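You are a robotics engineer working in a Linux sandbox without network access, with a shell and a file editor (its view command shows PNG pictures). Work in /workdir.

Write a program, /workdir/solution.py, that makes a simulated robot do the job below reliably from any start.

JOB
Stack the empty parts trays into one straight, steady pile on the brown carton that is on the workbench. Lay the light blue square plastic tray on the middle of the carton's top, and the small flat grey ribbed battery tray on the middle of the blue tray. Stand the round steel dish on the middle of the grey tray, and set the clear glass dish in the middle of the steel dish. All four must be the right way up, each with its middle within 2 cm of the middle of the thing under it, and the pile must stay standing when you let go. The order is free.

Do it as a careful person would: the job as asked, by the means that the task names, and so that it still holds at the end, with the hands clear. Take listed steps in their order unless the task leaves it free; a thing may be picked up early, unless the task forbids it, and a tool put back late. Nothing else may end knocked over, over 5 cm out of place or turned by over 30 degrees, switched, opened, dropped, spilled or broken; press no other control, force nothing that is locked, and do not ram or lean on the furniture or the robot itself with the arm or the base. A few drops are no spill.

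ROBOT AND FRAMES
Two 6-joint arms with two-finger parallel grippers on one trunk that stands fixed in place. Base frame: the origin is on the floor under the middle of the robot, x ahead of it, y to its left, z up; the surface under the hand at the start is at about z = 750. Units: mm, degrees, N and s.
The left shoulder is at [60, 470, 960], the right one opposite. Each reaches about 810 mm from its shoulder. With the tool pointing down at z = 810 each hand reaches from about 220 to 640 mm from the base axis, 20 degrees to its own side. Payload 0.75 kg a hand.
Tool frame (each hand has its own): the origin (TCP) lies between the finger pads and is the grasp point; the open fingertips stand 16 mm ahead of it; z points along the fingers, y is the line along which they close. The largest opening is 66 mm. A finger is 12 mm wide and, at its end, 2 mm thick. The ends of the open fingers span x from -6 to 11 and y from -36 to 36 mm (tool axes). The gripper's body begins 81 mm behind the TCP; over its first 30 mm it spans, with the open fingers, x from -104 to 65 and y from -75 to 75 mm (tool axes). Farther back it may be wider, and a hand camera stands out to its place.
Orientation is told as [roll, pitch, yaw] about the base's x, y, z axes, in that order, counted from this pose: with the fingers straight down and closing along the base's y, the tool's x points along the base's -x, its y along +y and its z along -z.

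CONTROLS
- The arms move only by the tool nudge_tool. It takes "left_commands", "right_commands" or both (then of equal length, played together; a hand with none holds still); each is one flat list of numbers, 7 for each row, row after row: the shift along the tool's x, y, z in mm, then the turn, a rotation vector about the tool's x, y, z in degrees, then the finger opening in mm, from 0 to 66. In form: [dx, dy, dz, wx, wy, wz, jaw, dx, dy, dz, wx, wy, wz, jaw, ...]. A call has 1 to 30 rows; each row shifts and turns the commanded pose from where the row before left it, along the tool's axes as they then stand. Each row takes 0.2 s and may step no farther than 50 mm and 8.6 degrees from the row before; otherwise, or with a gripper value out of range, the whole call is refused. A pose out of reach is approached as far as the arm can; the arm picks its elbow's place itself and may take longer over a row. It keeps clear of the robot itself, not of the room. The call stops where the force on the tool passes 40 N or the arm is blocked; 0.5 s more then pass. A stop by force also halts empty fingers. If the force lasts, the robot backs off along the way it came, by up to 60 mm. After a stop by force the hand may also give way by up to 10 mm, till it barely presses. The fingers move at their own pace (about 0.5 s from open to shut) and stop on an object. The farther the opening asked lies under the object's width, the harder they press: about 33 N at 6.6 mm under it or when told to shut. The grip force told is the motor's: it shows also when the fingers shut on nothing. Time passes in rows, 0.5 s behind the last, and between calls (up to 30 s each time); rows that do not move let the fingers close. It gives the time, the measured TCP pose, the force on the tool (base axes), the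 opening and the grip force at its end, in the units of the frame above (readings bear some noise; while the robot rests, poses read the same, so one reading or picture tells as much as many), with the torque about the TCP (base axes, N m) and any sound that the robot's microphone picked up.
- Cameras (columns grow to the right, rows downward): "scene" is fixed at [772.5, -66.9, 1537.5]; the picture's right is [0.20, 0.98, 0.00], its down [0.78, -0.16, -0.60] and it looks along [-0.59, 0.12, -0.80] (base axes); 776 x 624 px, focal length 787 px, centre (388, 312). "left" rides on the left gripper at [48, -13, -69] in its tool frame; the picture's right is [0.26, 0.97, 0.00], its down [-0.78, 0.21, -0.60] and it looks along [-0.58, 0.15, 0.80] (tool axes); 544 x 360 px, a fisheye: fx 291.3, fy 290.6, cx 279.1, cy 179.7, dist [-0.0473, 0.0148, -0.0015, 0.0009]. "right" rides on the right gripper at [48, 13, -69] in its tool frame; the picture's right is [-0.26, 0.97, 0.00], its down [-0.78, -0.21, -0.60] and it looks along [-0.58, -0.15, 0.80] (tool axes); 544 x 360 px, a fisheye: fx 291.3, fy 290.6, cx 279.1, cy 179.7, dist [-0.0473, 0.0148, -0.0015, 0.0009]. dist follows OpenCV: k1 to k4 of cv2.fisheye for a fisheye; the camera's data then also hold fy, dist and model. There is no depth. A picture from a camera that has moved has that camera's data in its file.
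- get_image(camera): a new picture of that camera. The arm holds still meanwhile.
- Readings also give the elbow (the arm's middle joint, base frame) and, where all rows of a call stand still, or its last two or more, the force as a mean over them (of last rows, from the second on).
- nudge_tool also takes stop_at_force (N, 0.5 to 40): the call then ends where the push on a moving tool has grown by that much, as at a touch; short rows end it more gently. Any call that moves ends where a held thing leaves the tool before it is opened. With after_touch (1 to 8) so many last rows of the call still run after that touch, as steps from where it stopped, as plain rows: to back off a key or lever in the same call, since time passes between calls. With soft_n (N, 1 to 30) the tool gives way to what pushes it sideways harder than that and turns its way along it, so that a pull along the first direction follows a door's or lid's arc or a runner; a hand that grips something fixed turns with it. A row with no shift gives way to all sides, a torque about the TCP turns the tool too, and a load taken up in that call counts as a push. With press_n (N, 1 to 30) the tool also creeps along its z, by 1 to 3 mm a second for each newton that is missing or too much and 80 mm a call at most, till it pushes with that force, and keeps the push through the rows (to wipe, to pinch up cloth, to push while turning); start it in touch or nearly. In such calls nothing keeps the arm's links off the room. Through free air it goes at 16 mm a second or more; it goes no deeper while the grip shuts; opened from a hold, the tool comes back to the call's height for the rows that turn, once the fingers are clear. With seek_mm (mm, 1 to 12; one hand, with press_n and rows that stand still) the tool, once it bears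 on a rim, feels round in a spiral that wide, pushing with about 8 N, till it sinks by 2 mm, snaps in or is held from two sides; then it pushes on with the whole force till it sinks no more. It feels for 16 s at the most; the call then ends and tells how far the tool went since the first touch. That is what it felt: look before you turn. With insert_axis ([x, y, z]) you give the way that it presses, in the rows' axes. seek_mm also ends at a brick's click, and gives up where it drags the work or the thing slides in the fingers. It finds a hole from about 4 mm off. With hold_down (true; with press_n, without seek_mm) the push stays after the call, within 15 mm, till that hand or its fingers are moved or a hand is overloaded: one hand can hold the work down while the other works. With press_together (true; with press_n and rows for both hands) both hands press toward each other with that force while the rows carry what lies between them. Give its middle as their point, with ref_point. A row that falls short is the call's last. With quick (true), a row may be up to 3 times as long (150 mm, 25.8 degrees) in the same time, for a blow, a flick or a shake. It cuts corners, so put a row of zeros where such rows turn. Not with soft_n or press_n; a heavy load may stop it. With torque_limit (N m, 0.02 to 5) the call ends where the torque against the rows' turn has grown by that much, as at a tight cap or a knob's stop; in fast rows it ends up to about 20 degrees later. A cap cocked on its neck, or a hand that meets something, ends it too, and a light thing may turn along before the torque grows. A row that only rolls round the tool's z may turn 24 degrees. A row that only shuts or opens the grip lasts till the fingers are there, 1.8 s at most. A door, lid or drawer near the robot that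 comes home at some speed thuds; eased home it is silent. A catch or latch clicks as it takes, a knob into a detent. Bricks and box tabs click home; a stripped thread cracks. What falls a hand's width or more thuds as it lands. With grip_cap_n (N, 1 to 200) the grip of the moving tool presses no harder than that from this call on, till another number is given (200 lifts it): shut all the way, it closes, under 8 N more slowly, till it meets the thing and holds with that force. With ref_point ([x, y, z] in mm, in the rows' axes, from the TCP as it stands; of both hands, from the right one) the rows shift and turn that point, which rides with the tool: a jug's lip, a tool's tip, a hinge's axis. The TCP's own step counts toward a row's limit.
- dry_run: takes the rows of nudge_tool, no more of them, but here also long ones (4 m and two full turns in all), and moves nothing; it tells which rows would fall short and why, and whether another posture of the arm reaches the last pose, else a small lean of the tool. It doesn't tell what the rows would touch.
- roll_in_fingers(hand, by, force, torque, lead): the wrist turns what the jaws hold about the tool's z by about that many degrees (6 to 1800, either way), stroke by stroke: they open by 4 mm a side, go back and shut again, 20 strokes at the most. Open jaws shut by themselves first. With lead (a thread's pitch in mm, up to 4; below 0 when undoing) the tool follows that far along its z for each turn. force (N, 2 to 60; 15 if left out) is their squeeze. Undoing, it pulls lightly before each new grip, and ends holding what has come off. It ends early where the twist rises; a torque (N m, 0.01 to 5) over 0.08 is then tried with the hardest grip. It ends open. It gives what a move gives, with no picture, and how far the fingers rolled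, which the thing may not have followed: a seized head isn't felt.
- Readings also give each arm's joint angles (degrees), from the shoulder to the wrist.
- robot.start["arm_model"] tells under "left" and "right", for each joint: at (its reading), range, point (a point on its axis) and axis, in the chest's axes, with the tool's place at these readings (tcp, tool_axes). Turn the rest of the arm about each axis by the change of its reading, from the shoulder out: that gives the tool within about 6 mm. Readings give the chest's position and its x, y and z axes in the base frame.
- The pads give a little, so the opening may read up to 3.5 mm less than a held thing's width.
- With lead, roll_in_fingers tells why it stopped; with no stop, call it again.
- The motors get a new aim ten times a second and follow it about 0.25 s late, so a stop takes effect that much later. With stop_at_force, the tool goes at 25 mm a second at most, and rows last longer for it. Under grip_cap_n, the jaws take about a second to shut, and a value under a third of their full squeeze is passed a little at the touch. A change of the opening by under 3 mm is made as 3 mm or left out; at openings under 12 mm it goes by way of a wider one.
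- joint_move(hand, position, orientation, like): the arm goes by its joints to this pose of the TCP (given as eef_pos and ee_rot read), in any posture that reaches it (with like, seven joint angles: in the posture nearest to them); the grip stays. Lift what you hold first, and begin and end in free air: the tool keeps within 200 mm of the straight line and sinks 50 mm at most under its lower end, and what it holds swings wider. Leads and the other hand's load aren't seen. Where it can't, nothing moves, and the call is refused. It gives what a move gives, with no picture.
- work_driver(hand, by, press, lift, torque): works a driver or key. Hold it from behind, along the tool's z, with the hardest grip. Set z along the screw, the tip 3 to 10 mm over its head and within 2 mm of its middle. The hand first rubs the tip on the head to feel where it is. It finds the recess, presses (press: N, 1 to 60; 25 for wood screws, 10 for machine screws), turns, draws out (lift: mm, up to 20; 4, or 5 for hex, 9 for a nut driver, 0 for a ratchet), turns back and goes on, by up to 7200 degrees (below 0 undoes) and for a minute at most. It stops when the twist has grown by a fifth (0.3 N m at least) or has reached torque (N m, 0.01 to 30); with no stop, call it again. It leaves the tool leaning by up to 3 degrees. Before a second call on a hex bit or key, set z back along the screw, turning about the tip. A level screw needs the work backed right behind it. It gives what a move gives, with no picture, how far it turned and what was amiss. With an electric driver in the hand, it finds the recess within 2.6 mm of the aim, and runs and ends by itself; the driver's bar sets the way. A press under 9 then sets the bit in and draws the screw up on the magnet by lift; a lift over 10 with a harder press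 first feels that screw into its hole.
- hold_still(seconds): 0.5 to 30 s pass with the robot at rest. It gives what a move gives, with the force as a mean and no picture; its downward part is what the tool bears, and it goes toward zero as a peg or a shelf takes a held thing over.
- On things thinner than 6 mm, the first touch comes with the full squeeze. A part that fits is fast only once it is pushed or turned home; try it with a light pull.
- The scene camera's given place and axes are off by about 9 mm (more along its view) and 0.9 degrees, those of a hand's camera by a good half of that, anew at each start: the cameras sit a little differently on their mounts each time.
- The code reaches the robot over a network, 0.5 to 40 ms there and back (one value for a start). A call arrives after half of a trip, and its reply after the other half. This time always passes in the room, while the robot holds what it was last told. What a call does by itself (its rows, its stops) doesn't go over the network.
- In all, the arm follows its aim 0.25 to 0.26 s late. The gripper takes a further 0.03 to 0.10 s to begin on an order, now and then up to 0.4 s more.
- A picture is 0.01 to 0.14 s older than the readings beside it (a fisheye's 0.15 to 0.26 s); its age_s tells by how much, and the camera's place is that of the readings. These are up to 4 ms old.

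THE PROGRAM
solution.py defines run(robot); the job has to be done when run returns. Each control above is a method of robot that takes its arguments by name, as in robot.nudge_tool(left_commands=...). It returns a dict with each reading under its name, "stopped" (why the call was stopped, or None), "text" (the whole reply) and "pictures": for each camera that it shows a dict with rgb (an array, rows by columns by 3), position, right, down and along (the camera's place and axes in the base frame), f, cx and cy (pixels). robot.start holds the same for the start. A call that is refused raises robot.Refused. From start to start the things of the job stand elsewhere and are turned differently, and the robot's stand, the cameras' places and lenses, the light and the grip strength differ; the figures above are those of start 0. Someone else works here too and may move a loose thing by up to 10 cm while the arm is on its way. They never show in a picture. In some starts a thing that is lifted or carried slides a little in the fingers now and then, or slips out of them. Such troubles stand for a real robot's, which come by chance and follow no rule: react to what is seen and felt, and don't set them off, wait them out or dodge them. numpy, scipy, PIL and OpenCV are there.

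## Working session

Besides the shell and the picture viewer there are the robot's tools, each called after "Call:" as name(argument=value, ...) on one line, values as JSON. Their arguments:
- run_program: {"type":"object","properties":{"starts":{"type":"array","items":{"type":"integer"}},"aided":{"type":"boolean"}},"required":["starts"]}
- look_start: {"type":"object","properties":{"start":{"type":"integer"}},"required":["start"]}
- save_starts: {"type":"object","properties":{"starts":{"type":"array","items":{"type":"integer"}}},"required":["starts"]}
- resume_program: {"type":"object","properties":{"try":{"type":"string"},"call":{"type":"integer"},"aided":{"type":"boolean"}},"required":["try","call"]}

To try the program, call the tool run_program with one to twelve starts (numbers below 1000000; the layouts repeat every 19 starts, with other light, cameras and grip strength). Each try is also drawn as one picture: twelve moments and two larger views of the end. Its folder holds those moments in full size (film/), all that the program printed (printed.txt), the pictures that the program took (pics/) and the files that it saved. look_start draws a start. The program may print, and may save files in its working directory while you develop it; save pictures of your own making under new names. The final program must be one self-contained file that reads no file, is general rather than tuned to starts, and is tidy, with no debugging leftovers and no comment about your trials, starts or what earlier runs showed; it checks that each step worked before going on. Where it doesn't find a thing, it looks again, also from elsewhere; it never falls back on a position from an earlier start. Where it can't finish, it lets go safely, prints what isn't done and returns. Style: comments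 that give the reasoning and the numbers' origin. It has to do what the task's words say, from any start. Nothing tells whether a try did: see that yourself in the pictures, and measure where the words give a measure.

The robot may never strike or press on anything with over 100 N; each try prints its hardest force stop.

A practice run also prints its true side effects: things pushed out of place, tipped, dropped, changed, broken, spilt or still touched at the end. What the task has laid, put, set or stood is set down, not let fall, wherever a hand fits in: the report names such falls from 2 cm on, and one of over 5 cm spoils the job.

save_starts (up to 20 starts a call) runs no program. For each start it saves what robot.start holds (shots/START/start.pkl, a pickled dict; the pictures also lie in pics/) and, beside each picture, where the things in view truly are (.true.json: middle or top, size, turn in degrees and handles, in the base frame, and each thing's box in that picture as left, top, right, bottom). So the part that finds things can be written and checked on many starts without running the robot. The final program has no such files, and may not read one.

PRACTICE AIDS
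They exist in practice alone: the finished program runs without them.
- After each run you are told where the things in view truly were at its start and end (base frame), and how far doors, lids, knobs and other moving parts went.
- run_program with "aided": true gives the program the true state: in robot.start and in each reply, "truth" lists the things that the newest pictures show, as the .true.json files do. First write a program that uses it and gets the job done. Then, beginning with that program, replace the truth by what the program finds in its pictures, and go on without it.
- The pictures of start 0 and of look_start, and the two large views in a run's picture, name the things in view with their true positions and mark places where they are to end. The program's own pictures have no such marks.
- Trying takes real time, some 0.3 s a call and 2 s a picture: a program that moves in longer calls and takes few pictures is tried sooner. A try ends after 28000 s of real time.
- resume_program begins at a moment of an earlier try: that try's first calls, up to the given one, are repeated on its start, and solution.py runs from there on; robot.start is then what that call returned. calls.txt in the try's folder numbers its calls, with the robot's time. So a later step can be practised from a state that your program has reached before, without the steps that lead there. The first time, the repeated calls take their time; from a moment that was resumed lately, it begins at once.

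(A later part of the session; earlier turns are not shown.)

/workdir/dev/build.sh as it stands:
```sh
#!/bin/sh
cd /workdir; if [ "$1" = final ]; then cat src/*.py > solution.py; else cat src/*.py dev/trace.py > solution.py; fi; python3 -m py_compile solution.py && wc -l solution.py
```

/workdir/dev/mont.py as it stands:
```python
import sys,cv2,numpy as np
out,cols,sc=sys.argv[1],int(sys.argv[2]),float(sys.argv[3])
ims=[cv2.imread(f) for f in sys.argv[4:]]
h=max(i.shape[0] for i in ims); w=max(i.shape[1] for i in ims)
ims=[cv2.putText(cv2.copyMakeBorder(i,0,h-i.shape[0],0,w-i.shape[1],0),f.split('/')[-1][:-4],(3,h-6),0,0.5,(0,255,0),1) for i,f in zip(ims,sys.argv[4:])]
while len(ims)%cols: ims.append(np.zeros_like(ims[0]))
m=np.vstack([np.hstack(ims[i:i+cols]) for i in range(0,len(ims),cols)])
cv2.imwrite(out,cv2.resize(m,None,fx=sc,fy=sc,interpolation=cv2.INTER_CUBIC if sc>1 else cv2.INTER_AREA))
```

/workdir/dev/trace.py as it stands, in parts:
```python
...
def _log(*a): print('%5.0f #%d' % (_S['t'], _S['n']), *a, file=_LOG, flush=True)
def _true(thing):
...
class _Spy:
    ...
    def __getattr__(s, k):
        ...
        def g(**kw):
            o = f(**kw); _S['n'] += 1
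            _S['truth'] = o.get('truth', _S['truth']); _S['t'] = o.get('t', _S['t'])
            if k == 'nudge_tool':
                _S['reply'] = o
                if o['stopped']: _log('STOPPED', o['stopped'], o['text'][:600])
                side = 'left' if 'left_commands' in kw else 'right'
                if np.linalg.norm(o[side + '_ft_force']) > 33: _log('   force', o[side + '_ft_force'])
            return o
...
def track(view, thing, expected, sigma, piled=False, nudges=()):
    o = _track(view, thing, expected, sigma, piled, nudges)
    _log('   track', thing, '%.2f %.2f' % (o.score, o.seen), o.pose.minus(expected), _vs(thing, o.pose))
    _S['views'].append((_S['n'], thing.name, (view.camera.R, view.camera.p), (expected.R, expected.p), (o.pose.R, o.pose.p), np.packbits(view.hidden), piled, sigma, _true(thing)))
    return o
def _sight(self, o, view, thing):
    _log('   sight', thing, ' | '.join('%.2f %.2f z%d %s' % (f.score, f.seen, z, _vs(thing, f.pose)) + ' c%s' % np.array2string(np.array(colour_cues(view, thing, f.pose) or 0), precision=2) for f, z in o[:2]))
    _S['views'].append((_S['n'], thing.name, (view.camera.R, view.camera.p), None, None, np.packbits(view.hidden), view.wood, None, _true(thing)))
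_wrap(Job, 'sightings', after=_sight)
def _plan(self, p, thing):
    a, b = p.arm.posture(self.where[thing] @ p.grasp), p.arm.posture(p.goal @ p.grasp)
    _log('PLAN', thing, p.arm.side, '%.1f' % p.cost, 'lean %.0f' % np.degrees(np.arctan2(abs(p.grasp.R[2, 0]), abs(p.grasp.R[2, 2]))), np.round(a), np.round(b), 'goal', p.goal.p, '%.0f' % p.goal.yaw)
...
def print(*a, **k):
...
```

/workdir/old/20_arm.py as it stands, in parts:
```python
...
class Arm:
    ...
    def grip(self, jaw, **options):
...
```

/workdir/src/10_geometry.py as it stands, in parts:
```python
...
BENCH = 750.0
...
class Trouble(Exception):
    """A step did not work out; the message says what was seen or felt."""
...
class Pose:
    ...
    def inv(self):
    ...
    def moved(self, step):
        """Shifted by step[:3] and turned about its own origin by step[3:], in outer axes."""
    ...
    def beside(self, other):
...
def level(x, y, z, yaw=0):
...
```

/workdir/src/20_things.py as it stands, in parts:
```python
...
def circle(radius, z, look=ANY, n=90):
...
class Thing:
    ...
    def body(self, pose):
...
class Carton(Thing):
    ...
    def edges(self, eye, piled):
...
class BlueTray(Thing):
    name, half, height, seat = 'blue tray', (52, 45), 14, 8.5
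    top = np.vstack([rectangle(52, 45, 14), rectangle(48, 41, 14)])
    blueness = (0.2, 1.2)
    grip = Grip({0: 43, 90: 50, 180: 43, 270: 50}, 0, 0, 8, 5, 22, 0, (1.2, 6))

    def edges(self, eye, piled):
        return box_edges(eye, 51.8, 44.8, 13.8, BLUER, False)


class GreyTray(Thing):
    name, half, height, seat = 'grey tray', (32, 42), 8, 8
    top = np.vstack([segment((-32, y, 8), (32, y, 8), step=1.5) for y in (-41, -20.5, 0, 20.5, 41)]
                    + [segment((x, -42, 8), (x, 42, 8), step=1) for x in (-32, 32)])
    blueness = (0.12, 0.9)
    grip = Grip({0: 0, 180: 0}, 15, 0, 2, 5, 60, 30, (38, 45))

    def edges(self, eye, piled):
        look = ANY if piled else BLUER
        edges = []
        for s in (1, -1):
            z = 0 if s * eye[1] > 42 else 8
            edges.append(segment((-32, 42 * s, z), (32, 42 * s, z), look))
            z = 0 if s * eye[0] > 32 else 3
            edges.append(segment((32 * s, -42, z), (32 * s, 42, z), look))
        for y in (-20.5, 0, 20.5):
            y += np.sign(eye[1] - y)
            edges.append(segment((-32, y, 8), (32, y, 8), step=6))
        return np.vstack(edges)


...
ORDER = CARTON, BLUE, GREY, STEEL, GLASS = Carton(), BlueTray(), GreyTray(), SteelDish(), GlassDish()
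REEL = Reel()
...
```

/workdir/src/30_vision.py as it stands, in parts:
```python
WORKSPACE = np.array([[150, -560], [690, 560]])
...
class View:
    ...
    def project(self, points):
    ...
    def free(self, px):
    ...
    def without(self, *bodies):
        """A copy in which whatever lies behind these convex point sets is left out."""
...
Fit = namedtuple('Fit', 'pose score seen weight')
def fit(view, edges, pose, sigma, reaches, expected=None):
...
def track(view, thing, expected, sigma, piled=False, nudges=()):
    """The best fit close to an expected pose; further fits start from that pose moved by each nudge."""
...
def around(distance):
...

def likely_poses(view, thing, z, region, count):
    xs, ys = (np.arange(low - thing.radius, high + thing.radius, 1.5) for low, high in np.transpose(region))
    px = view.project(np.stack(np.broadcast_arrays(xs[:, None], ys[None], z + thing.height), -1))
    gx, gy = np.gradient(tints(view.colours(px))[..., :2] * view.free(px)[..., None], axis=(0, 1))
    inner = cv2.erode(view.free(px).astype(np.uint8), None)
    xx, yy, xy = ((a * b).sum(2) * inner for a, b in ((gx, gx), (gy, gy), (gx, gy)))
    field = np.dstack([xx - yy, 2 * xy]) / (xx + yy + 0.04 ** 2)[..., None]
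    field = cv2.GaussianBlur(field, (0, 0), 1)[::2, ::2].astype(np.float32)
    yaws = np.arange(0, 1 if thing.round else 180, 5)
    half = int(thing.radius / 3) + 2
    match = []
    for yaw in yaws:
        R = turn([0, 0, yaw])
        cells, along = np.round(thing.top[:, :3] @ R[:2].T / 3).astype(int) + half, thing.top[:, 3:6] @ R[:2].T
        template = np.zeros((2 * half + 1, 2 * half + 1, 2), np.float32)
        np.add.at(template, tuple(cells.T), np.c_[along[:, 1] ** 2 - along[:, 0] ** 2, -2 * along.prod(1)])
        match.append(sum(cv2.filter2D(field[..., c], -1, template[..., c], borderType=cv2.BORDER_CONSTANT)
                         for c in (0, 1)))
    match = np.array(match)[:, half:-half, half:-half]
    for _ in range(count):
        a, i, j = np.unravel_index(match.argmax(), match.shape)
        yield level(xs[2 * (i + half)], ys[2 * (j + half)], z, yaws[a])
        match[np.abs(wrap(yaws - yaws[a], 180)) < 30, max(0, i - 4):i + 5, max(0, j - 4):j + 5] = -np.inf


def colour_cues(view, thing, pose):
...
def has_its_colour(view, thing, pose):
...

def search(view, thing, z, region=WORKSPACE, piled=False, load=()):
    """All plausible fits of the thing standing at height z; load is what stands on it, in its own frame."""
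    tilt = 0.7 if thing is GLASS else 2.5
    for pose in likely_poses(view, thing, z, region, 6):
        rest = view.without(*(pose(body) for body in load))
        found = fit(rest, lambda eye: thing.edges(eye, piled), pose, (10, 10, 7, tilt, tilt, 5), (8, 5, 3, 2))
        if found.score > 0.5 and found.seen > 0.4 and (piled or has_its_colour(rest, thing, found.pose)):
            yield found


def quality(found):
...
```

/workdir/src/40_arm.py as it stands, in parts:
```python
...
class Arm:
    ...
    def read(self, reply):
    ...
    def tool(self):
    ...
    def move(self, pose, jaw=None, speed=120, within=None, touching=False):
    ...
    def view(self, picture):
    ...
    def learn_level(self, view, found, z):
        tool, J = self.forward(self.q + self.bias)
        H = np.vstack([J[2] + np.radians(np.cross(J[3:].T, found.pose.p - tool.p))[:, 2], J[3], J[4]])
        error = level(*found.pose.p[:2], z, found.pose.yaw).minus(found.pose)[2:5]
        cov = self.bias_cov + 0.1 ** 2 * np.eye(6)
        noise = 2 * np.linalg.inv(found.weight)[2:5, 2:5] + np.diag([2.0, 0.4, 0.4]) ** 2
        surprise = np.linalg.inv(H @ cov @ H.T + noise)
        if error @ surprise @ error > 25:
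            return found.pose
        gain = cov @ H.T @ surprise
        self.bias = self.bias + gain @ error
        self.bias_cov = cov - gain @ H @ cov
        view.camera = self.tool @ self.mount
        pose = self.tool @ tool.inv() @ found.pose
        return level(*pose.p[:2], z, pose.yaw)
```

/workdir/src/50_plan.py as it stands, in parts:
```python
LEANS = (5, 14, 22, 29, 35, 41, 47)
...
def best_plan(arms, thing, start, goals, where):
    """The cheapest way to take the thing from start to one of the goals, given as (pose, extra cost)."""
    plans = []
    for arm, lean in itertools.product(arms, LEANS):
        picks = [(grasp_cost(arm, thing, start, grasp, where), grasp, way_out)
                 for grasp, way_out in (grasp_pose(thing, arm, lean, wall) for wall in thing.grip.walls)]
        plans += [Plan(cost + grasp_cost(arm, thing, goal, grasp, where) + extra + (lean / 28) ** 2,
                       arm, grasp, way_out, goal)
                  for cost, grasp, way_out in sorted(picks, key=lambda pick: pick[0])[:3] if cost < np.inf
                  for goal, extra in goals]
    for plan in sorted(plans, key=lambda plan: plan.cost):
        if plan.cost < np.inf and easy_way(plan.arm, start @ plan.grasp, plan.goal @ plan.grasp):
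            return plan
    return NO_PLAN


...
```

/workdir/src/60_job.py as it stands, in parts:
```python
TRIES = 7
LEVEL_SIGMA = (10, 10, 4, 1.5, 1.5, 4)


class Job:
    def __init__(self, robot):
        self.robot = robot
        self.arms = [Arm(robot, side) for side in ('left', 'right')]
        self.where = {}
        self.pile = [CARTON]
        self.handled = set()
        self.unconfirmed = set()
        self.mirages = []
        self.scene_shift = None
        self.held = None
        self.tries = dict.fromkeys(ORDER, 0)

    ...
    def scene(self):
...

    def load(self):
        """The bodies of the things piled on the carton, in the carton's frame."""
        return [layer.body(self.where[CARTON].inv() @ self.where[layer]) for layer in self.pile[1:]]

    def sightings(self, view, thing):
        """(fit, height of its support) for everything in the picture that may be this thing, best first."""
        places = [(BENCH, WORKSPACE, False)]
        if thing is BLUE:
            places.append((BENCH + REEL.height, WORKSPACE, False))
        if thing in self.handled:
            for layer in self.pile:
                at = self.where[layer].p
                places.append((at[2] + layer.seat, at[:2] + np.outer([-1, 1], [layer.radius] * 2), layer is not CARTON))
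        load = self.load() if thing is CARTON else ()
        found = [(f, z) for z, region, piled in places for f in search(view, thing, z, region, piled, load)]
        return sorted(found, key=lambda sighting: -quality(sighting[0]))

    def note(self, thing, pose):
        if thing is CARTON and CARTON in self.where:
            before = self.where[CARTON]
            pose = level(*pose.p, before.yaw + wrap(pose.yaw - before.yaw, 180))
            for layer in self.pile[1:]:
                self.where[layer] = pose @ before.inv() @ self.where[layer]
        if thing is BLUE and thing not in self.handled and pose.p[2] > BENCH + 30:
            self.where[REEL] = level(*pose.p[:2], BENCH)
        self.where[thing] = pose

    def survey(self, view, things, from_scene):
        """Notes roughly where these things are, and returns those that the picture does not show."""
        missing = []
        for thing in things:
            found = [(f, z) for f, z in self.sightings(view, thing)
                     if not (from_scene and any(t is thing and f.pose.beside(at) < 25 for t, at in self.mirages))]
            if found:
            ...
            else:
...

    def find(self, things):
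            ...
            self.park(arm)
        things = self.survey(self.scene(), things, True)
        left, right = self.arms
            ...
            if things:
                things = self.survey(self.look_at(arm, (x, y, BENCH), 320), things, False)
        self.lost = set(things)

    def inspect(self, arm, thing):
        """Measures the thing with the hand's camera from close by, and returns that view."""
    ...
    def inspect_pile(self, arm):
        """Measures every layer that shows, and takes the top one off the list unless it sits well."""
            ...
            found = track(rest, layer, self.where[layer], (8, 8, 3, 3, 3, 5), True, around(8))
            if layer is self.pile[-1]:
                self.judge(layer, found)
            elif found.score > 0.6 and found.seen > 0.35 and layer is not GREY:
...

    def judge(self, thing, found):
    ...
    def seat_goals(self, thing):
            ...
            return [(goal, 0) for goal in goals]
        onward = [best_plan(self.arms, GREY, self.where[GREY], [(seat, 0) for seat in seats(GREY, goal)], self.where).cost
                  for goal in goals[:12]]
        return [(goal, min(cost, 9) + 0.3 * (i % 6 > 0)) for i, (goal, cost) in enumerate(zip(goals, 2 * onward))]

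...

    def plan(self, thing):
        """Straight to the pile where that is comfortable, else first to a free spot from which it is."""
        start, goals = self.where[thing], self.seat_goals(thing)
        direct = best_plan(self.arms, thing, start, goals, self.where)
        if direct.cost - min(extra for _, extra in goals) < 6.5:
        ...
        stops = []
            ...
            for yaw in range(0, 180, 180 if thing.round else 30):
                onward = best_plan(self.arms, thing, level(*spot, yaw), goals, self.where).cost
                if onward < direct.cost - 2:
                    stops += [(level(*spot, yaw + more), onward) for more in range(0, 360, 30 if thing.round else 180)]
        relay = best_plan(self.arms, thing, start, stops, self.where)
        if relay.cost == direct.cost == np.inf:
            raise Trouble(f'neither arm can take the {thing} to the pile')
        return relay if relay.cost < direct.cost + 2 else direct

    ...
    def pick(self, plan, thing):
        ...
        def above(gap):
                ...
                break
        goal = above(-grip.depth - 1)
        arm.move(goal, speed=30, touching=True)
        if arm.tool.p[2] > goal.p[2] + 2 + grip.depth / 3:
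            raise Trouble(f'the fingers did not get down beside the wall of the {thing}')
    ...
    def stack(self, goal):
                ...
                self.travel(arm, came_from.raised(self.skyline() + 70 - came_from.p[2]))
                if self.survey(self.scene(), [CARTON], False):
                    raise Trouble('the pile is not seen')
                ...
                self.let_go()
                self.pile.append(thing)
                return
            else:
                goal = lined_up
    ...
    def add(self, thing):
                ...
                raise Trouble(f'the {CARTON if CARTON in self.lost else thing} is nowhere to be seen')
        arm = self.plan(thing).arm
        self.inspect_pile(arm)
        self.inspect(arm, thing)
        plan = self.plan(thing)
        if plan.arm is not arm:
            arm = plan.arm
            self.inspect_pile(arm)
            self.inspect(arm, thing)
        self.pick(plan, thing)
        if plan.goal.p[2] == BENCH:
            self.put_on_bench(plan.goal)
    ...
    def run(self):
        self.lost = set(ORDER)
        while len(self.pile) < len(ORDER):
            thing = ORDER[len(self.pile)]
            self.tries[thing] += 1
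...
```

```bash
cd /workdir && cut -c1-170 runs/010_start0/log.txt | sed -n '84,150p'; cat start0/pics/000_scene.json | head -c 600; grep -rh "goal" start0/ --include=*.json --include=*.txt | head -c 1000
```

```text
  135 #96    track blue tray 0.91 0.34 [ 1.6 -1.5 -0.1  0.2 -0.3  0.2] err [ 0.9  0.6 -0.2] yaw -3 tilt 0.1/0
  135 #96 line_up
  139 #99    track blue tray 0.93 0.34 [-1.7 -1.   0.3  0.5 -0.5 -0.3] err [-1.  -2.5  1.4] yaw -4 tilt 1.1/0
  139 #99    track carton 0.68 0.28 [ 7.2  3.7  1.4  0.  -0.5  0.7] err [-0.2 -2.7  1.4] yaw -3 tilt 0.5/0
  144 #105    track blue tray 0.94 0.34 [-0.1 -0.  -0.3 -0.2  0.4  0.1] err [ 0.  -2.3  1.1] yaw -3 tilt 0.6/2
  144 #105    track carton 0.68 0.31 [ 0.8  0.   2.6  0.1 -0.5 -0.2] err [ 0.7 -2.7  2.6] yaw -3 tilt 0.5/0
  149 #110    track blue tray 0.94 0.36 [-0.  -0.1 -0.1 -0.2  0.4  0.1] err [-0.7 -2.2  1.1] yaw -3 tilt 0.5/1
  149 #110    track carton 0.67 0.29 [-0.7  0.3  1.4  0.3 -0.4  0. ] err [-0.1 -2.5  1.4] yaw -3 tilt 0.5/0
  149 #110 lower
  151 #111    move touch [ 1.4  0.   3.5 -0.  -0.4  0.1]
  151 #112    track blue tray 0.93 0.34 [0.  0.2 1.3 0.8 0.1 0. ] err [-0.3 -2.2  1.8] yaw -3 tilt 0.9/0
  151 #112 let_go
  154 #114    jaw 18 18.0 0.2 bias [-0.2  0.3 -0.7  0.3  1.4 -4.6]
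  155 #115 inspect_pile
  158 #118    sight carton 0.65 0.78 z750 err [-6.1 -3.7  0.2] yaw -3 tilt 0.6/0 c[ 0.81 -0.05  0.03]
  158 #118    track blue tray 0.84 1.00 [-0.1  2.3  0.   0.5  0.8 -0.1] err [-6.8 -2.9  1.8] yaw -3 tilt 1.4/0
  158 #118 PILE carto [420.  50. 750.] t0 blue  [422.  52. 800.] t0
  158 #118 PLAN grey tray right 6.1 lean 22 [ 508.   18.   71. -136.] [544.  -8.  48.  20.] goal [415.1  49.3 808.5] -138
  158 #118 inspect_pile
  164 #121    sight carton 
  164 #121 PRINT Trouble: the carton is not where it was last seen.
  164 #121 find
  168 #123    sight carton 0.85 0.89 z750 err [-2.8 -2.3 14.7] yaw -1 tilt 0.3/0 c[ 0.48 -0.02  0.02] | 0.57 0.87 z750 err [14.8 -1.3 10.9] yaw -2 tilt 2.5/0 c[ 0.48 -0.0
  172 #125    sight carton 0.76 0.79 z750 err [-12.8 -14.3   0.5] yaw -3 tilt 0.8/0 c[ 0.67 -0.03 -0.01]
  172 #125 PLAN grey tray right 6.2 lean 14 [ 492.   13.   63. -132.] [559.  -4.  60.  17.] goal [408.9  38.  808.5] -138
  172 #125 inspect_pile
  178 #128    sight carton 0.76 0.70 z750 err [ 0.8 -0.3 -0.6] yaw -3 tilt 1.5/0 c[ 0.6  -0.   -0.04]
  178 #128    track blue tray 0.91 1.00 [ 0.4 -0.6  1.1 -0.9  1.4  0.1] err [ 1.4 -3.9  1. ] yaw -2 tilt 1.7/0
  178 #128 PILE carto [420.  50. 750.] t0 blue  [422.  52. 800.] t0
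  181 #130    sight grey tray 0.85 1.00 z750 err [ 1.9 -3.7 -3.4] yaw -2 tilt 0.6/0 c[ 0.43 -0.05  0.07] | 0.57 1.00 z750 err [243.3 530.3   8.7] yaw -14 tilt 5.1/0 c[ 0.
  181 #130 PLAN grey tray left 5.3 lean 14 [571.  14.  66. -75.] [561. -14.  75.  98.] goal [423.2  48.  808.5] 43
  181 #130 inspect_pile
  188 #133    sight carton 0.69 0.78 z750 err [-5.4 -4.4  0.2] yaw -4 tilt 1.4/0 c[ 0.81 -0.05  0.03]
  188 #133    track blue tray 0.83 1.00 [-0.4  0.4  1.3  1.2  0.6  0.2] err [-5.7 -2.6  1.3] yaw -3 tilt 1.3/0
  188 #133 PILE carto [420.  50. 750.] t0 blue  [422.  52. 800.] t0
  190 #135    sight grey tray 0.82 1.00 z750 err [-4.1 -4.3 -3.5] yaw -3 tilt 0.5/0 c[ 0.54 -0.06  0.2 ] | 0.52 1.00 z750 err [ -5.1 -24.7  -3.7] yaw -3 tilt 0.6/0 c[ 0.5
  190 #135 pick
  196 #138    track grey tray 0.17 0.91 [-6.9 10.1  4.3  1.2 -0.5 -0.8] err [ -5.  -67.5   4.3] yaw -4 tilt 1.3/0
  196 #138 PRINT Trouble: the grey tray is no longer under the hand.
  196 #139 PLAN grey tray left 6.6 lean 14 [570.  14.  66. -75.] [434.  -3.  32.   8.] goal [510. 260. 750.] 150
  196 #139 inspect_pile
  199 #140    move  [  1.3   2.1 -10.6   1.5  -0.3  -0. ]
  201 #142    sight carton 0.66 0.80 z750 err [-6.  -1.5  0.7] yaw -3 tilt 0.8/0 c[ 0.83 -0.05  0.03]
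  201 #142    track blue tray 0.85 1.00 [ 0.1 -0.4  1.5  1.3  0.5 -0.1] err [-6.7 -0.8  1.5] yaw -3 tilt 1.4/0
  201 #142 PILE carto [420.  50. 750.] t0 blue  [422.  52. 800.] t0
  204 #144    sight grey tray 0.80 0.75 z750 err [-1.2 -0.8  0.6] yaw -3 tilt 0.8/0 c[ 0.47 -0.05  0.08] | 0.50 0.87 z750 err [ -1.9 -21.4  -0.6] yaw -3 tilt 0.1/0 c[ 0.4
  206 #146    sight grey tray 0.84 1.00 z750 err [-3.9 -1.7 -2.9] yaw -3 tilt 0.3/0 c[ 0.51 -0.06  0.15] | 0.53 1.00 z750 err [-3.1 19.8 -1.3] yaw -3 tilt 0.6/0 c[ 0.51 -
  206 #146 PLAN grey tray left 2.8 lean 5 [510.   5.  56. -67.] [553.  -5.  73.  93.] goal [415.3  51.4 808.5] 42
  206 #146 pick
  211 #149    track grey tray 0.71 0.84 [1.2 1.  0.7 0.4 1.3 0.3] err [-2.3 -1.4  0.7] yaw -3 tilt 1.3/0
  215 #153    track grey tray 0.69 0.78 [ 0.4 -0.5  1.8  0.4  0.8 -0. ] err [-1.  -2.5  1.8] yaw -2 tilt 0.9/0
  217 #154    move touch [ 1.  -1.4  5.2 -0.5 -0.8 -0.2]
  217 #154 PRINT Trouble: the fingers did not get down beside the wall of the grey tray.
  217 #154 PLAN grey tray left 2.4 lean 5 [512.   5.  56. -68.] [553.  -5.  73.  93.] goal [415.3  51.4 808.5] 42
  217 #154 inspect_pile
  222 #157    sight carton 
  222 #157 PRINT Trouble: the carton is not where it was last seen.
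  222 #157 find
  226 #159    sight carton 0.84 0.90 z750 err [-2.8 -2.3 14.7] yaw -1 tilt 0.3/0 c[ 0.48 -0.02  0.02] | 0.57 0.88 z750 err [14.8 -1.3 10.7] yaw -2 tilt 2.4/0 c[ 0.48 -0.0
  229 #161    sight carton 
  235 #164    sight carton 
  241 #167    sight carton 
  245 #170    sight carton 
  250 #173    sight carton 0.73 0.72 z750 err [-3.2 -1.   0.8] yaw -2 tilt 0.8/0 c[ 0.73 -0.05  0.04]
  250 #173 PLAN grey tray left 2.5 lean 5 [512.   5.  56. -68.] [554.  -5.  73.  92.] goal [418.5  51.1 808.5] 43
  250 #173 inspect_pile
  253 #175    sight carton 0.56 0.78 z750 err [-5.5 -1.8  1. ] yaw -2 tilt 11.8/0 c[ 0.79 -0.05 -0.  ]
{"position": [772.5, -66.9, 1537.5], "right": [0.1951, 0.9808, 0.0], "down": [0.7817, -0.1555, -0.6039], "along": [-0.5923, 0.1178, -0.7971], "f": 787.3, "cx": 388.0, "cy": 312.0, "age_s": 0.088}
```

```bash
cd /workdir && python3 dev/mont.py /tmp/m.png 3 0.9 runs/010_start0/pics/{006,093,098,100,104,110,115,119,125}_left.png
```

```text
(no output)
```

View /tmp/m.png

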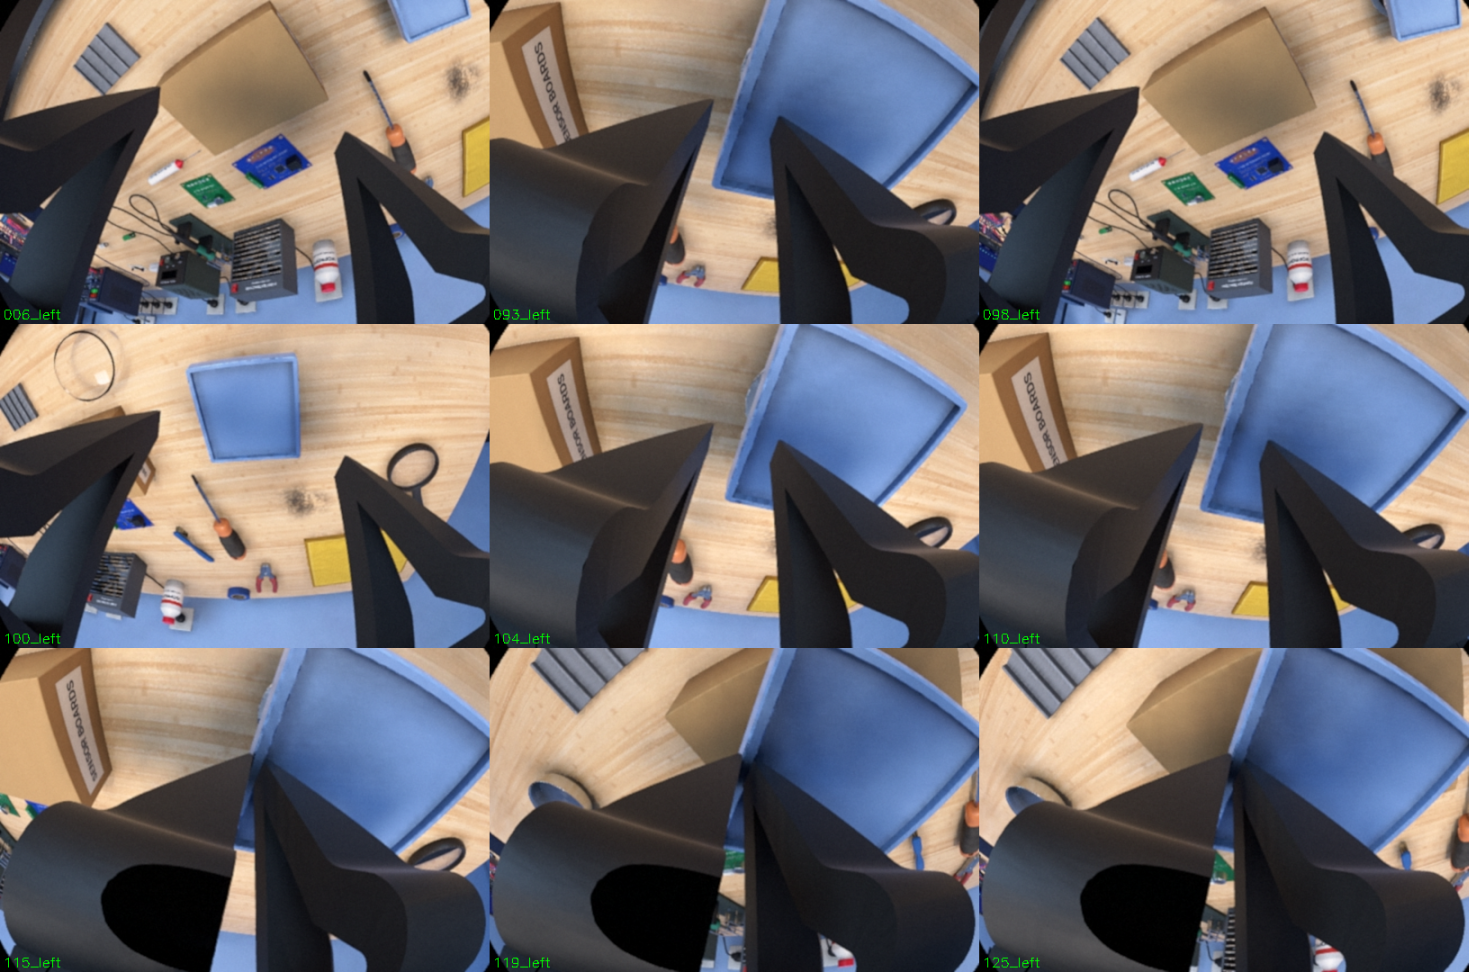

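```bash
cd /workdir && head -12 runs/010_start0/calls.txt | cut -c1-150; grep -c . runs/010_start0/calls.txt; ls runs/010_start0/pics/*.png | wc -l; cat > dev/views.py <<'E'
exec(open('/workdir/dev/lib.py').read())
def load_views(run):
    """list of dicts with view, thing, ... ; the k-th distinct call number is the k-th picture taken"""
    recs,intr=pickle.load(open(f'/workdir/runs/{run}/views.pkl','rb'))
    files=[f for f in sorted(glob.glob(f'/workdir/runs/{run}/pics/*.png'),key=lambda f:int(f.split('/')[-1].split('_')[0])) if '/000_' not in f]
    cams=[np.array(json.load(open(f[:-3]+'json'))['position']) for f in files]
    out=[];k=-1;last=None
    for r in recs:
        n,name,cam=r[:3]
        if len(r)>9: k=r[9]
        elif n!=last:
            k+=1
            while np.linalg.norm(cams[k]-cam[1])>45: k+=1
        last=n
        f=files[k]; side=f.split('_')[-1][:-4]
        pic=dict(intr[side]); pic['rgb']=cv2.imread(f)[...,::-1]
        v=View(pic,Pose(*cam)); v.hidden=np.unpackbits(r[5])[:v.hidden.size].reshape(v.hidden.shape).copy()
        d=dict(n=n,thing=next(t for t in ORDER if t.name==name),view=v,file=f,side=side,truth=r[8])
        if r[3] is None: d['kind']='sight'; v.wood=r[6]
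        else: d.update(kind='track',expected=Pose(*r[3]),fit=Pose(*r[4]),piled=r[6],sigma=r[7])
        out.append(d)
    return out
def draw(d,poses,scale=2):
    v=d['view']; im=cv2.resize(cv2.imread(d['file']),None,fx=scale,fy=scale,interpolation=cv2.INTER_CUBIC)
    for (thing,pose),col in zip(poses,[(0,255,0),(0,0,255),(255,0,255),(255,255,0),(0,255,255),(255,255,255)]*3):
        e=thing.edges(pose.inv()(v.camera.p),True); px=v.project(pose(e[:,:3]))
        for p,fr in zip(px,v.free(px)):
            if fr: cv2.circle(im,tuple(int(x) for x in (p+0.5)*scale-0.5),1,col,-1)
    cv2.putText(im,'#%d '%d['n']+d['file'].split('/')[-1],(3,14),0,0.5,(0,255,0),1)
    return im
def sheet(ims,cols,out='/tmp/m.png'):
    h=max(i.shape[0] for i in ims); w=max(i.shape[1] for i in ims)
    ims=[cv2.copyMakeBorder(i,0,h-i.shape[0],0,w-i.shape[1],0) for i in ims]
    while len(ims)%cols: ims.append(np.zeros_like(ims[0]))
    cv2.imwrite(out,np.vstack([np.hstack(ims[i:i+cols]) for i in range(0,len(ims),cols)]))
E
cat > /tmp/a.py <<'E'
exec(open('/workdir/dev/views.py').read())
V=load_views('010_start0')
ims=[]
load=[BLUE.body(level(0,0,50,-47))]
for d in V:
    if d['kind']=='sight' and d['thing'] is CARTON and d['n']>115 and d['side']!='scene':
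        v=d['view']; P=list(likely_poses(v,CARTON,750,WORKSPACE,6))
        t=track(v.without(BLUE.body(level(418,50,800,-47))),CARTON,level(418,50,750,-3),(10,10,7,2.5,2.5,5),False,around(12))
        print(d['n'],[ (int(p.p[0]),int(p.p[1]),int(p.yaw)) for p in P],'track %.2f %.2f'%(t.score,t.seen),t.pose.p,'%.1f'%t.pose.tilt, colour_cues(v.without(t.pose(load[0])),CARTON,t.pose))
        ims.append(draw(d,[(CARTON,t.pose),(CARTON,P[0])],1))
sheet(ims[:12],3)
E
python3 /tmp/a.py
```

```text
1 2.3 s nudge_tool
2 4.4 s nudge_tool
3 4.4 s get_image
4 11.9 s nudge_tool
5 12.0 s get_image
6 14.9 s nudge_tool
7 14.9 s get_image
8 19.5 s nudge_tool
9 20.9 s nudge_tool
10 20.9 s get_image
11 22.1 s nudge_tool
12 23.2 s nudge_tool
209
71
118 [(440, 60, 130), (398, 27, 130), (413, 45, 175), (428, 24, 40), (599, -89, 175), (413, 60, 40)] track 0.66 0.80 [414.1   46.14 750.22] 0.6 (np.float32(-0.15539074), np.float32(0.030946732), 0)
121 [(407, 39, 130), (446, 72, 130), (623, -128, 85), (680, 312, 0), (665, -131, 85), (644, -113, 175)] track 0.77 0.69 [420.66  51.39 750.03] 1.3 (np.float32(-0.17359662), np.float32(0.026874542), 0)
125 [(431, 24, 40), (443, 39, 130), (401, 6, 130), (524, -89, 89), (416, 39, 40), (404, 36, 175)] track 0.74 0.77 [407.46  35.54 750.44] 0.7 (np.float32(-0.17756772), np.float32(0.029999971), 0)
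128 [(407, 39, 130), (446, 72, 130), (419, 48, 175), (677, 306, 0), (641, -116, 175), (671, -119, 175)] track 0.78 0.69 [420.42  50.25 749.47] 1.5 (np.float32(-0.16617632), np.float32(0.026069641), 0)
133 [(443, 60, 130), (401, 24, 130), (413, 45, 175), (413, 60, 45), (437, 36, 45), (599, -89, 175)] track 0.69 0.78 [414.77  45.08 750.21] 1.3 (np.float32(-0.15456939), np.float32(0.029796839), 0)
142 [(401, 27, 130), (440, 63, 130), (413, 48, 175), (428, 27, 40), (599, -83, 175), (413, 63, 45)] track 0.66 0.82 [414.07  48.16 750.71] 0.8 (np.float32(-0.14344287), np.float32(0.028949976), 0)
157 [(446, 63, 135), (407, 24, 135), (407, 48, 0), (419, 63, 45), (443, 39, 45), (560, -65, 85)] track 0.64 0.84 [418.62  48.15 750.99] 1.3 (np.float32(-0.14572239), np.float32(0.029206514), 0)
161 [(428, 21, 45), (449, 45, 130), (410, 9, 135), (593, -194, 89), (242, 96, 175), (533, -71, 80)] track 0.66 0.80 [415.37  40.52 750.73] 1.4 (np.float32(-0.17507744), np.float32(0.031237125), 0)
164 [(449, 69, 135), (428, 48, 135), (425, 72, 45), (452, 45, 45), (464, 84, 135), (680, 255, 89)] track 0.83 0.57 [429.43  46.21 749.98] 0.6 (np.float32(-0.16679883), np.float32(0.026021957), 0)
167 [(671, 366, 89), (650, 387, 0), (332, 522, 89), (242, 105, 175), (443, 498, 0), (344, 501, 0)] track 0.00 0.00 [418.  50. 750.] 0.0 None
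170 [(683, -434, 0), (680, -149, 0), (683, -383, 0), (668, -305, 95), (680, -173, 0), (680, -149, 109)] track 0.00 0.00 [418.  50. 750.] 0.0 None
173 [(404, 24, 135), (440, 60, 130), (413, 48, 175), (560, -92, 89), (608, -74, 175), (617, -203, 89)] track 0.73 0.73 [417.    49.22 750.88] 0.8 (np.float32(-0.17178369), np.float32(0.028712034), 0)
175 [(446, 63, 135), (407, 24, 135), (407, 48, 0), (416, 63, 45), (443, 39, 45), (560, -65, 85)] track 0.65 0.78 [418.62  47.68 750.65] 0.8 (np.float32(-0.15012288), np.float32(0.031213522), 0)
190 [(449, 63, 135), (410, 24, 135), (422, 60, 45), (446, 36, 45), (410, 45, 0), (566, -68, 85)] track 0.67 0.83 [421.14  47.21 752.89] 1.4 (np.float32(-0.14376855), np.float32(0.028818369), 0)
194 [(434, 18, 45), (452, 45, 135), (416, 9, 135), (245, 96, 175), (452, 15, 40), (404, 66, 89)] track 0.66 0.80 [418.6   40.06 752.1 ] 1.4 (np.float32(-0.17682576), np.float32(0.03025508), 0)
197 [(452, 69, 135), (428, 45, 135), (425, 72, 45), (452, 42, 40), (467, 84, 135), (683, 249, 89)] track 0.82 0.56 [430.95  44.26 749.98] 0.6 (np.float32(-0.16820693), np.float32(0.02465868), 0)
200 [(677, 369, 89), (656, 390, 0), (335, 525, 89), (347, 501, 0), (446, 501, 0), (245, 105, 175)] track 0.00 0.00 [418.  50. 750.] 0.0 None
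203 [(683, -434, 0), (668, -305, 95), (680, -167, 105), (683, -383, 0), (326, -539, 89), (638, -176, 105)] track 0.00 0.00 [418.  50. 750.] 0.0 None
206 [(404, 24, 135), (563, -92, 89), (416, 48, 175), (443, 63, 135), (596, -224, 175), (623, -203, 89)] track 0.74 0.74 [418.99  48.42 750.97] 0.9 (np.float32(-0.16624475), np.float32(0.028680086), 0)
208 [(446, 63, 135), (410, 24, 135), (419, 60, 45), (443, 36, 45), (563, -65, 85), (563, -101, 89)] track 0.64 0.77 [420.41  47.16 751.41] 0.7 (np.float32(-0.14914632), np.float32(0.03057599), 0)
```

View /tmp/m.png

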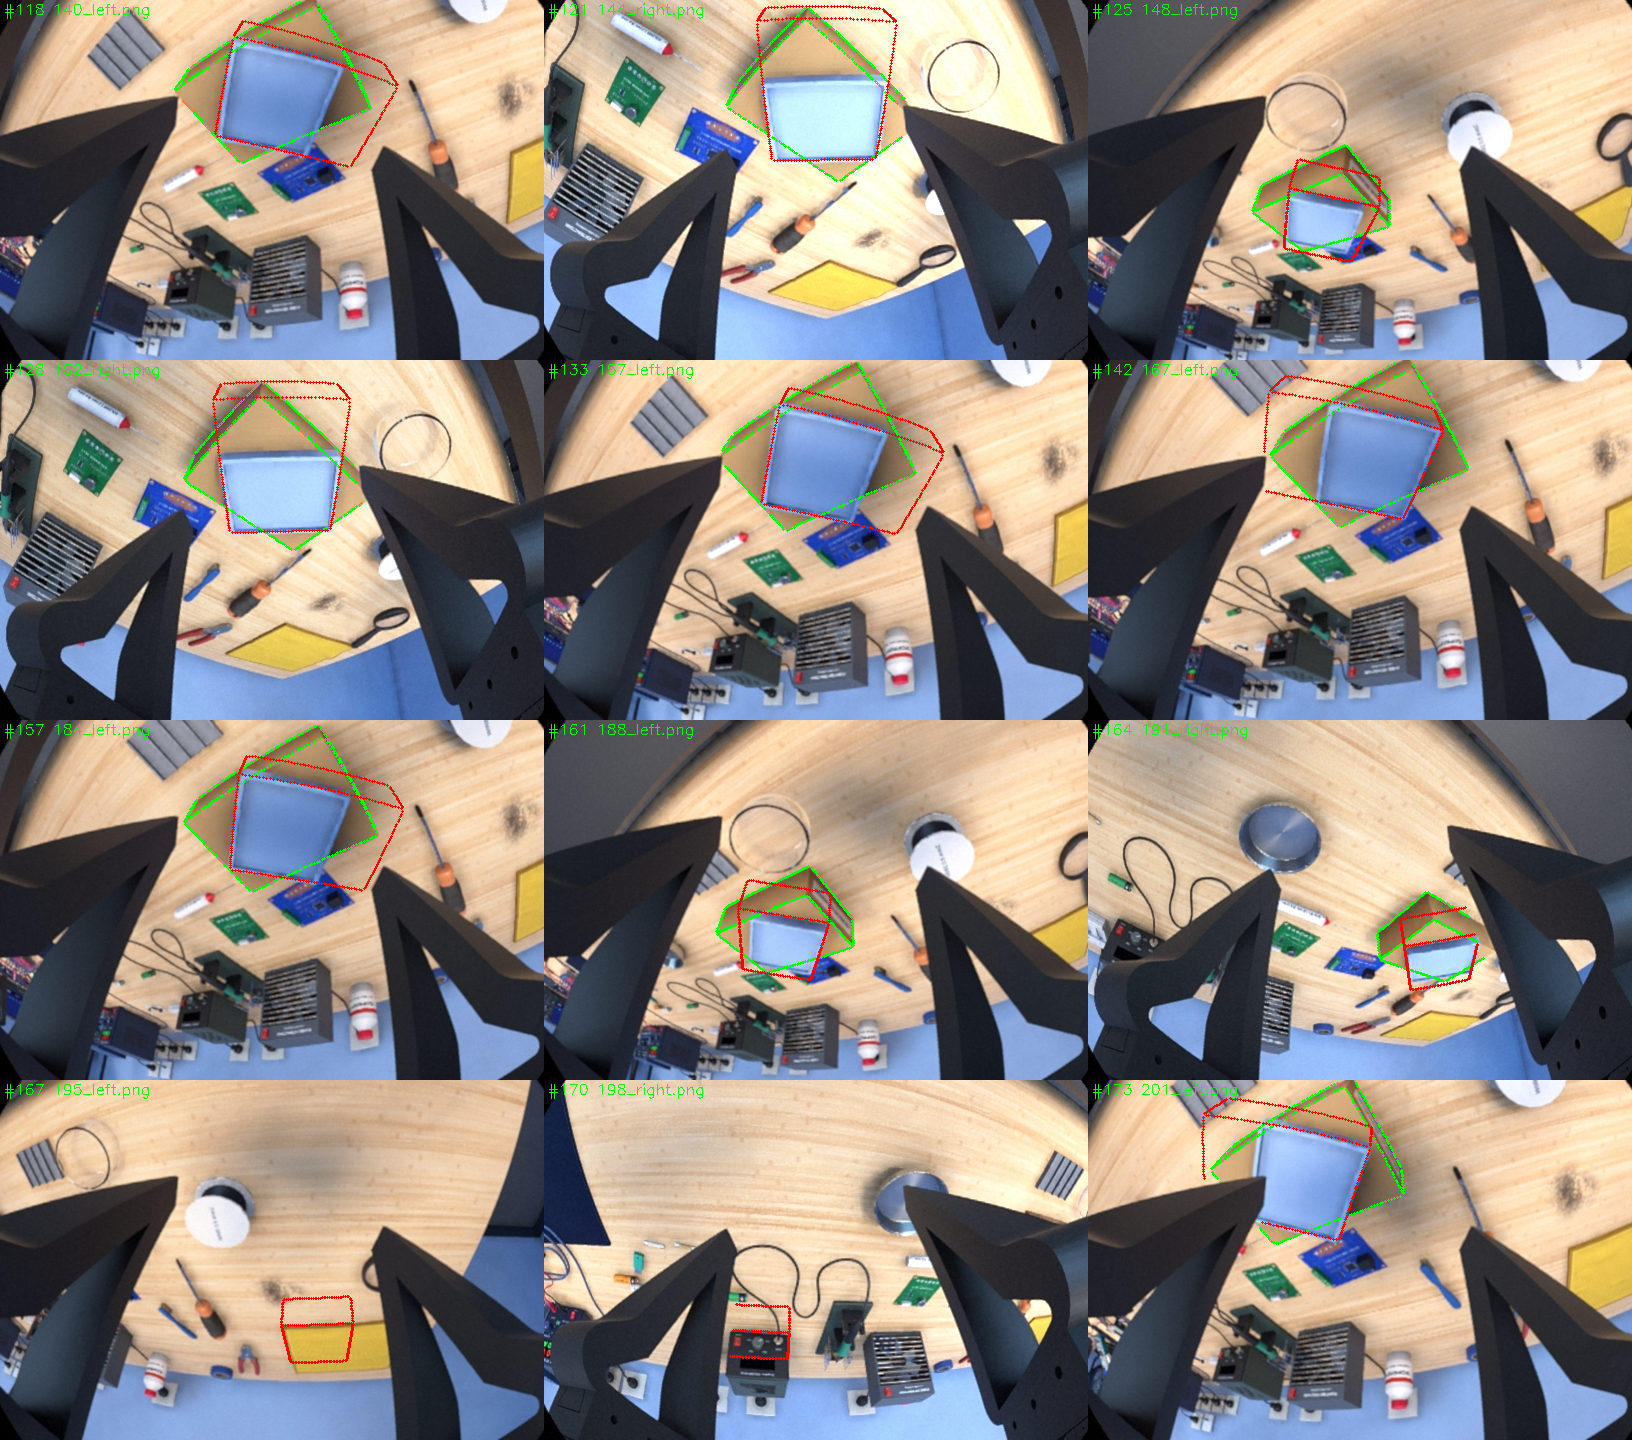

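```bash
cd /workdir && python3 - <<'E'
import re
def sub(f,a,b,n=1):
    s=open(f).read(); assert a in s,(f,a); open(f,'w').write(s.replace(a,b,n))
T='src/20_things.py';V='src/30_vision.py';A='src/40_arm.py';P='src/50_plan.py';J='src/60_job.py'
sub(T,"0, 0, 8, 5, 22, 0, (1.2, 6))","0, 0, 10.5, 5, 22, 0, (1.2, 6))")
sub(T,"15, 0, 2, 5, 60, 30, (38, 45))","15, 0, 5, 5, 60, 30, (38, 45))")
sub(V,'''def search(view, thing, z, region=WORKSPACE, piled=False, load=()):
    """All plausible fits of the thing standing at height z; load is what stands on it, in its own frame."""
    tilt = 0.7 if thing is GLASS else 2.5
    for pose in likely_poses(view, thing, z, region, 6):
        rest = view.without(*(pose(body) for body in load))
        found = fit(rest, lambda eye: thing.edges(eye, piled), pose, (10, 10, 7, tilt, tilt, 5), (8, 5, 3, 2))
        if found.score > 0.5 and found.seen > 0.4 and (piled or has_its_colour(rest, thing, found.pose)):
            yield found
''','''def search(view, thing, guesses, piled=False, load=()):
    """The plausible fits of the thing near these poses; load is what stands on it, in its own frame."""
    tilt = 0.7 if thing is GLASS else 2.5
    for guess in guesses:
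        found = Fit(guess, 0, 0, None)
        for reaches in ((12, 8, 5), (3, 2)):
            rest = view.without(*(found.pose(body) for body in load))
            found = fit(rest, lambda eye: thing.edges(eye, piled), found.pose, (10, 10, 7, tilt, tilt, 5), reaches, guess)
        if (found.score > 0.5 and found.seen > 0.4 and found.pose.tilt < 8
                and (piled or has_its_colour(rest, thing, found.pose))):
            yield found
''')
sub(V,"for reaches in ((12, 8, 5), (3, 2)):","for reaches in ((8, 5), (3, 2)):")
sub(V,"def likely_poses(view, thing, z, region, count):","def likely_poses(view, thing, z, region=WORKSPACE, count=6):")
sub(A,"cov = self.bias_cov + 0.1 ** 2 * np.eye(6)","cov = self.bias_cov + 0.1 ** 2 * np.diag([0, 1, 1, 1, 1, 0])")
sub(A,"np.diag([2.0, 0.4, 0.4]) ** 2","np.diag([2.0, 0.7, 0.7]) ** 2")
sub(P,'''    plans = []
    for arm, lean in itertools.product(arms, LEANS):''','''    plans = []
    for (arm, handicap), lean in itertools.product(arms.items(), LEANS):''')
sub(P,"+ extra + (lean / 28) ** 2,","+ extra + handicap + (lean / 28) ** 2,")

s=open(J).read()
a=s.index("    def load(self):"); b=s.index("    def note(self")
s=s[:a]+'''    def sightings(self, view, thing):
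        """(fit, height of its support) for everything in the picture that may be this thing, best first."""
        places = [(BENCH, WORKSPACE, False)]
        if thing is BLUE:
            places.append((BENCH + REEL.height, WORKSPACE, False))
        if thing in self.handled:
            for layer in self.pile:
                at = self.where[layer].p
                places.append((at[2] + layer.seat, at[:2] + np.outer([-1, 1], [layer.radius] * 2), layer is not CARTON))
        load = [self.where[CARTON].inv() @ self.where[layer] for layer in self.pile[1:] if thing is CARTON]
        bodies = [layer.body(pose) for layer, pose in zip(self.pile[1:], load)]
        found, last = [], self.where.get(thing)
        for z, region, piled in places:
            guesses = list(likely_poses(view, thing, z, region))
            if last and abs(last.p[2] - z) < 4:
                guesses += [last.moved(nudge) for nudge in [(0, 0, 0), *around(8)]]
            if load:
                guesses += [pose @ load[0].inv() for pose in likely_poses(view, BLUE, z + CARTON.height)]
            found += [(f, z) for f in search(view, thing, guesses, piled, bodies)]
        return sorted(found, key=lambda sighting: -quality(sighting[0]))

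'''+s[b:]
open(J,'w').write(s)
sub(J,"TRIES = 7\nLEVEL_SIGMA = (10, 10, 4, 1.5, 1.5, 4)\n","TRIES = 8\n")
sub(J,"        self.unconfirmed = set()\n","        self.lost = set(ORDER)\n        self.just_placed = None\n")
sub(J,"def survey(self, view, things, from_scene):","def survey(self, view, things):")
sub(J,"if not (from_scene and any(t is thing and f.pose.beside(at) < 25 for t, at in self.mirages))]","if not any(t is thing and f.pose.beside(at) < 25 for t, at in self.mirages)]")
sub(J,"self.survey(self.scene(), things, True)","self.survey(self.scene(), things)")
sub(J,"(x, y, BENCH), 320), things, False)\n        self.lost = set(things)","(x, y, BENCH), 320), things)\n        self.lost = set(things)\n        self.mirages = [(thing, at) for thing, at in self.mirages if thing not in self.lost]")
sub(J,"self.survey(self.scene(), [CARTON], False)","self.survey(self.scene(), [CARTON])")
sub(J,"            if layer is self.pile[-1]:\n                self.judge(layer, found)","            if layer is self.just_placed:\n                self.just_placed = None\n                self.judge(layer, found)")
sub(J,"                self.pile.append(thing)\n","                self.pile.append(thing)\n                self.just_placed = thing\n")
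sub(J,'''        onward = [best_plan(self.arms, GREY,''','''        onward = [best_plan(self.either, GREY,''')
sub(J,"0.3 * (i % 6 > 0)","1.5 * (i % 6 > 0)")
sub(J,"        self.where = {}\n","        self.either = dict.fromkeys(self.arms, 0)\n        self.where = {}\n")
sub(J,"    def plan(self, thing):","    def plan(self, thing, favourite=None):")
sub(J,"        direct = best_plan(self.arms, thing, start, goals, self.where)","        arms = {arm: 1.5 if favourite and arm is not favourite else 0 for arm in self.arms}\n        direct = best_plan(arms, thing, start, goals, self.where)")
sub(J,"onward = best_plan(self.arms, thing, level","onward = best_plan(self.either, thing, level")
sub(J,'''        relay = best_plan(self.arms, thing, start, stops, self.where)
        if relay.cost == direct.cost == np.inf:
            raise Trouble(f'neither arm can take the {thing} to the pile')
''','''        relay = best_plan(arms, thing, start, stops, self.where)
''')
sub(J,'''        goal = above(-grip.depth - 1)
        arm.move(goal, speed=30, touching=True)
        if arm.tool.p[2] > goal.p[2] + 2 + grip.depth / 3:''','''        goal = above(-grip.depth - 1.5)
        arm.move(goal, speed=30, touching=True)
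        if arm.tool.p[2] > goal.p[2] + 4 + grip.depth / 3:''')
sub(J,'''        arm = self.plan(thing).arm
        self.inspect_pile(arm)
        self.inspect(arm, thing)
        plan = self.plan(thing)
        if plan.arm is not arm:
            arm = plan.arm
            self.inspect_pile(arm)
            self.inspect(arm, thing)
        self.pick(plan, thing)
''','''        arm = self.plan(thing).arm or self.arms[int(self.where[thing].p[1] < 0)]
        self.inspect_pile(arm)
        self.inspect(arm, thing)
        plan = self.plan(thing, arm)
        if plan.arm is None:
            raise Trouble(f'neither arm can take the {thing} to the pile')
        if plan.arm is not arm:
            arm = plan.arm
            self.inspect_pile(arm)
            self.inspect(arm, thing)
            plan = plan._replace(goal=level(*self.where[thing.under].p[:2], plan.goal.p[2], plan.goal.yaw)) if plan.goal.p[2] > BENCH else plan
        self.pick(plan, thing)
''')
sub(J,"        self.lost = set(ORDER)\n        while len","        while len")
sub('dev/trace.py',"def _plan(self, p, thing):\n","def _plan(self, p, thing, *a):\n    if p.arm is None: return _log('PLAN', thing, 'NONE')\n")
sub('dev/trace.py',"o = f(**kw); _S['n'] += 1","o = f(**kw); _S['n'] += 1; _S['k'] += k == 'get_image'")
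sub('dev/trace.py',"'n': 0,","'n': 0, 'k': -1,")
sub('dev/trace.py',"piled, sigma, _true(thing)))","piled, sigma, _true(thing), _S['k']))")
sub('dev/trace.py',"view.wood, None, _true(thing)))","view.wood, None, _true(thing), _S['k']))")
E
sh dev/build.sh
```

```text
1108 solution.py
```

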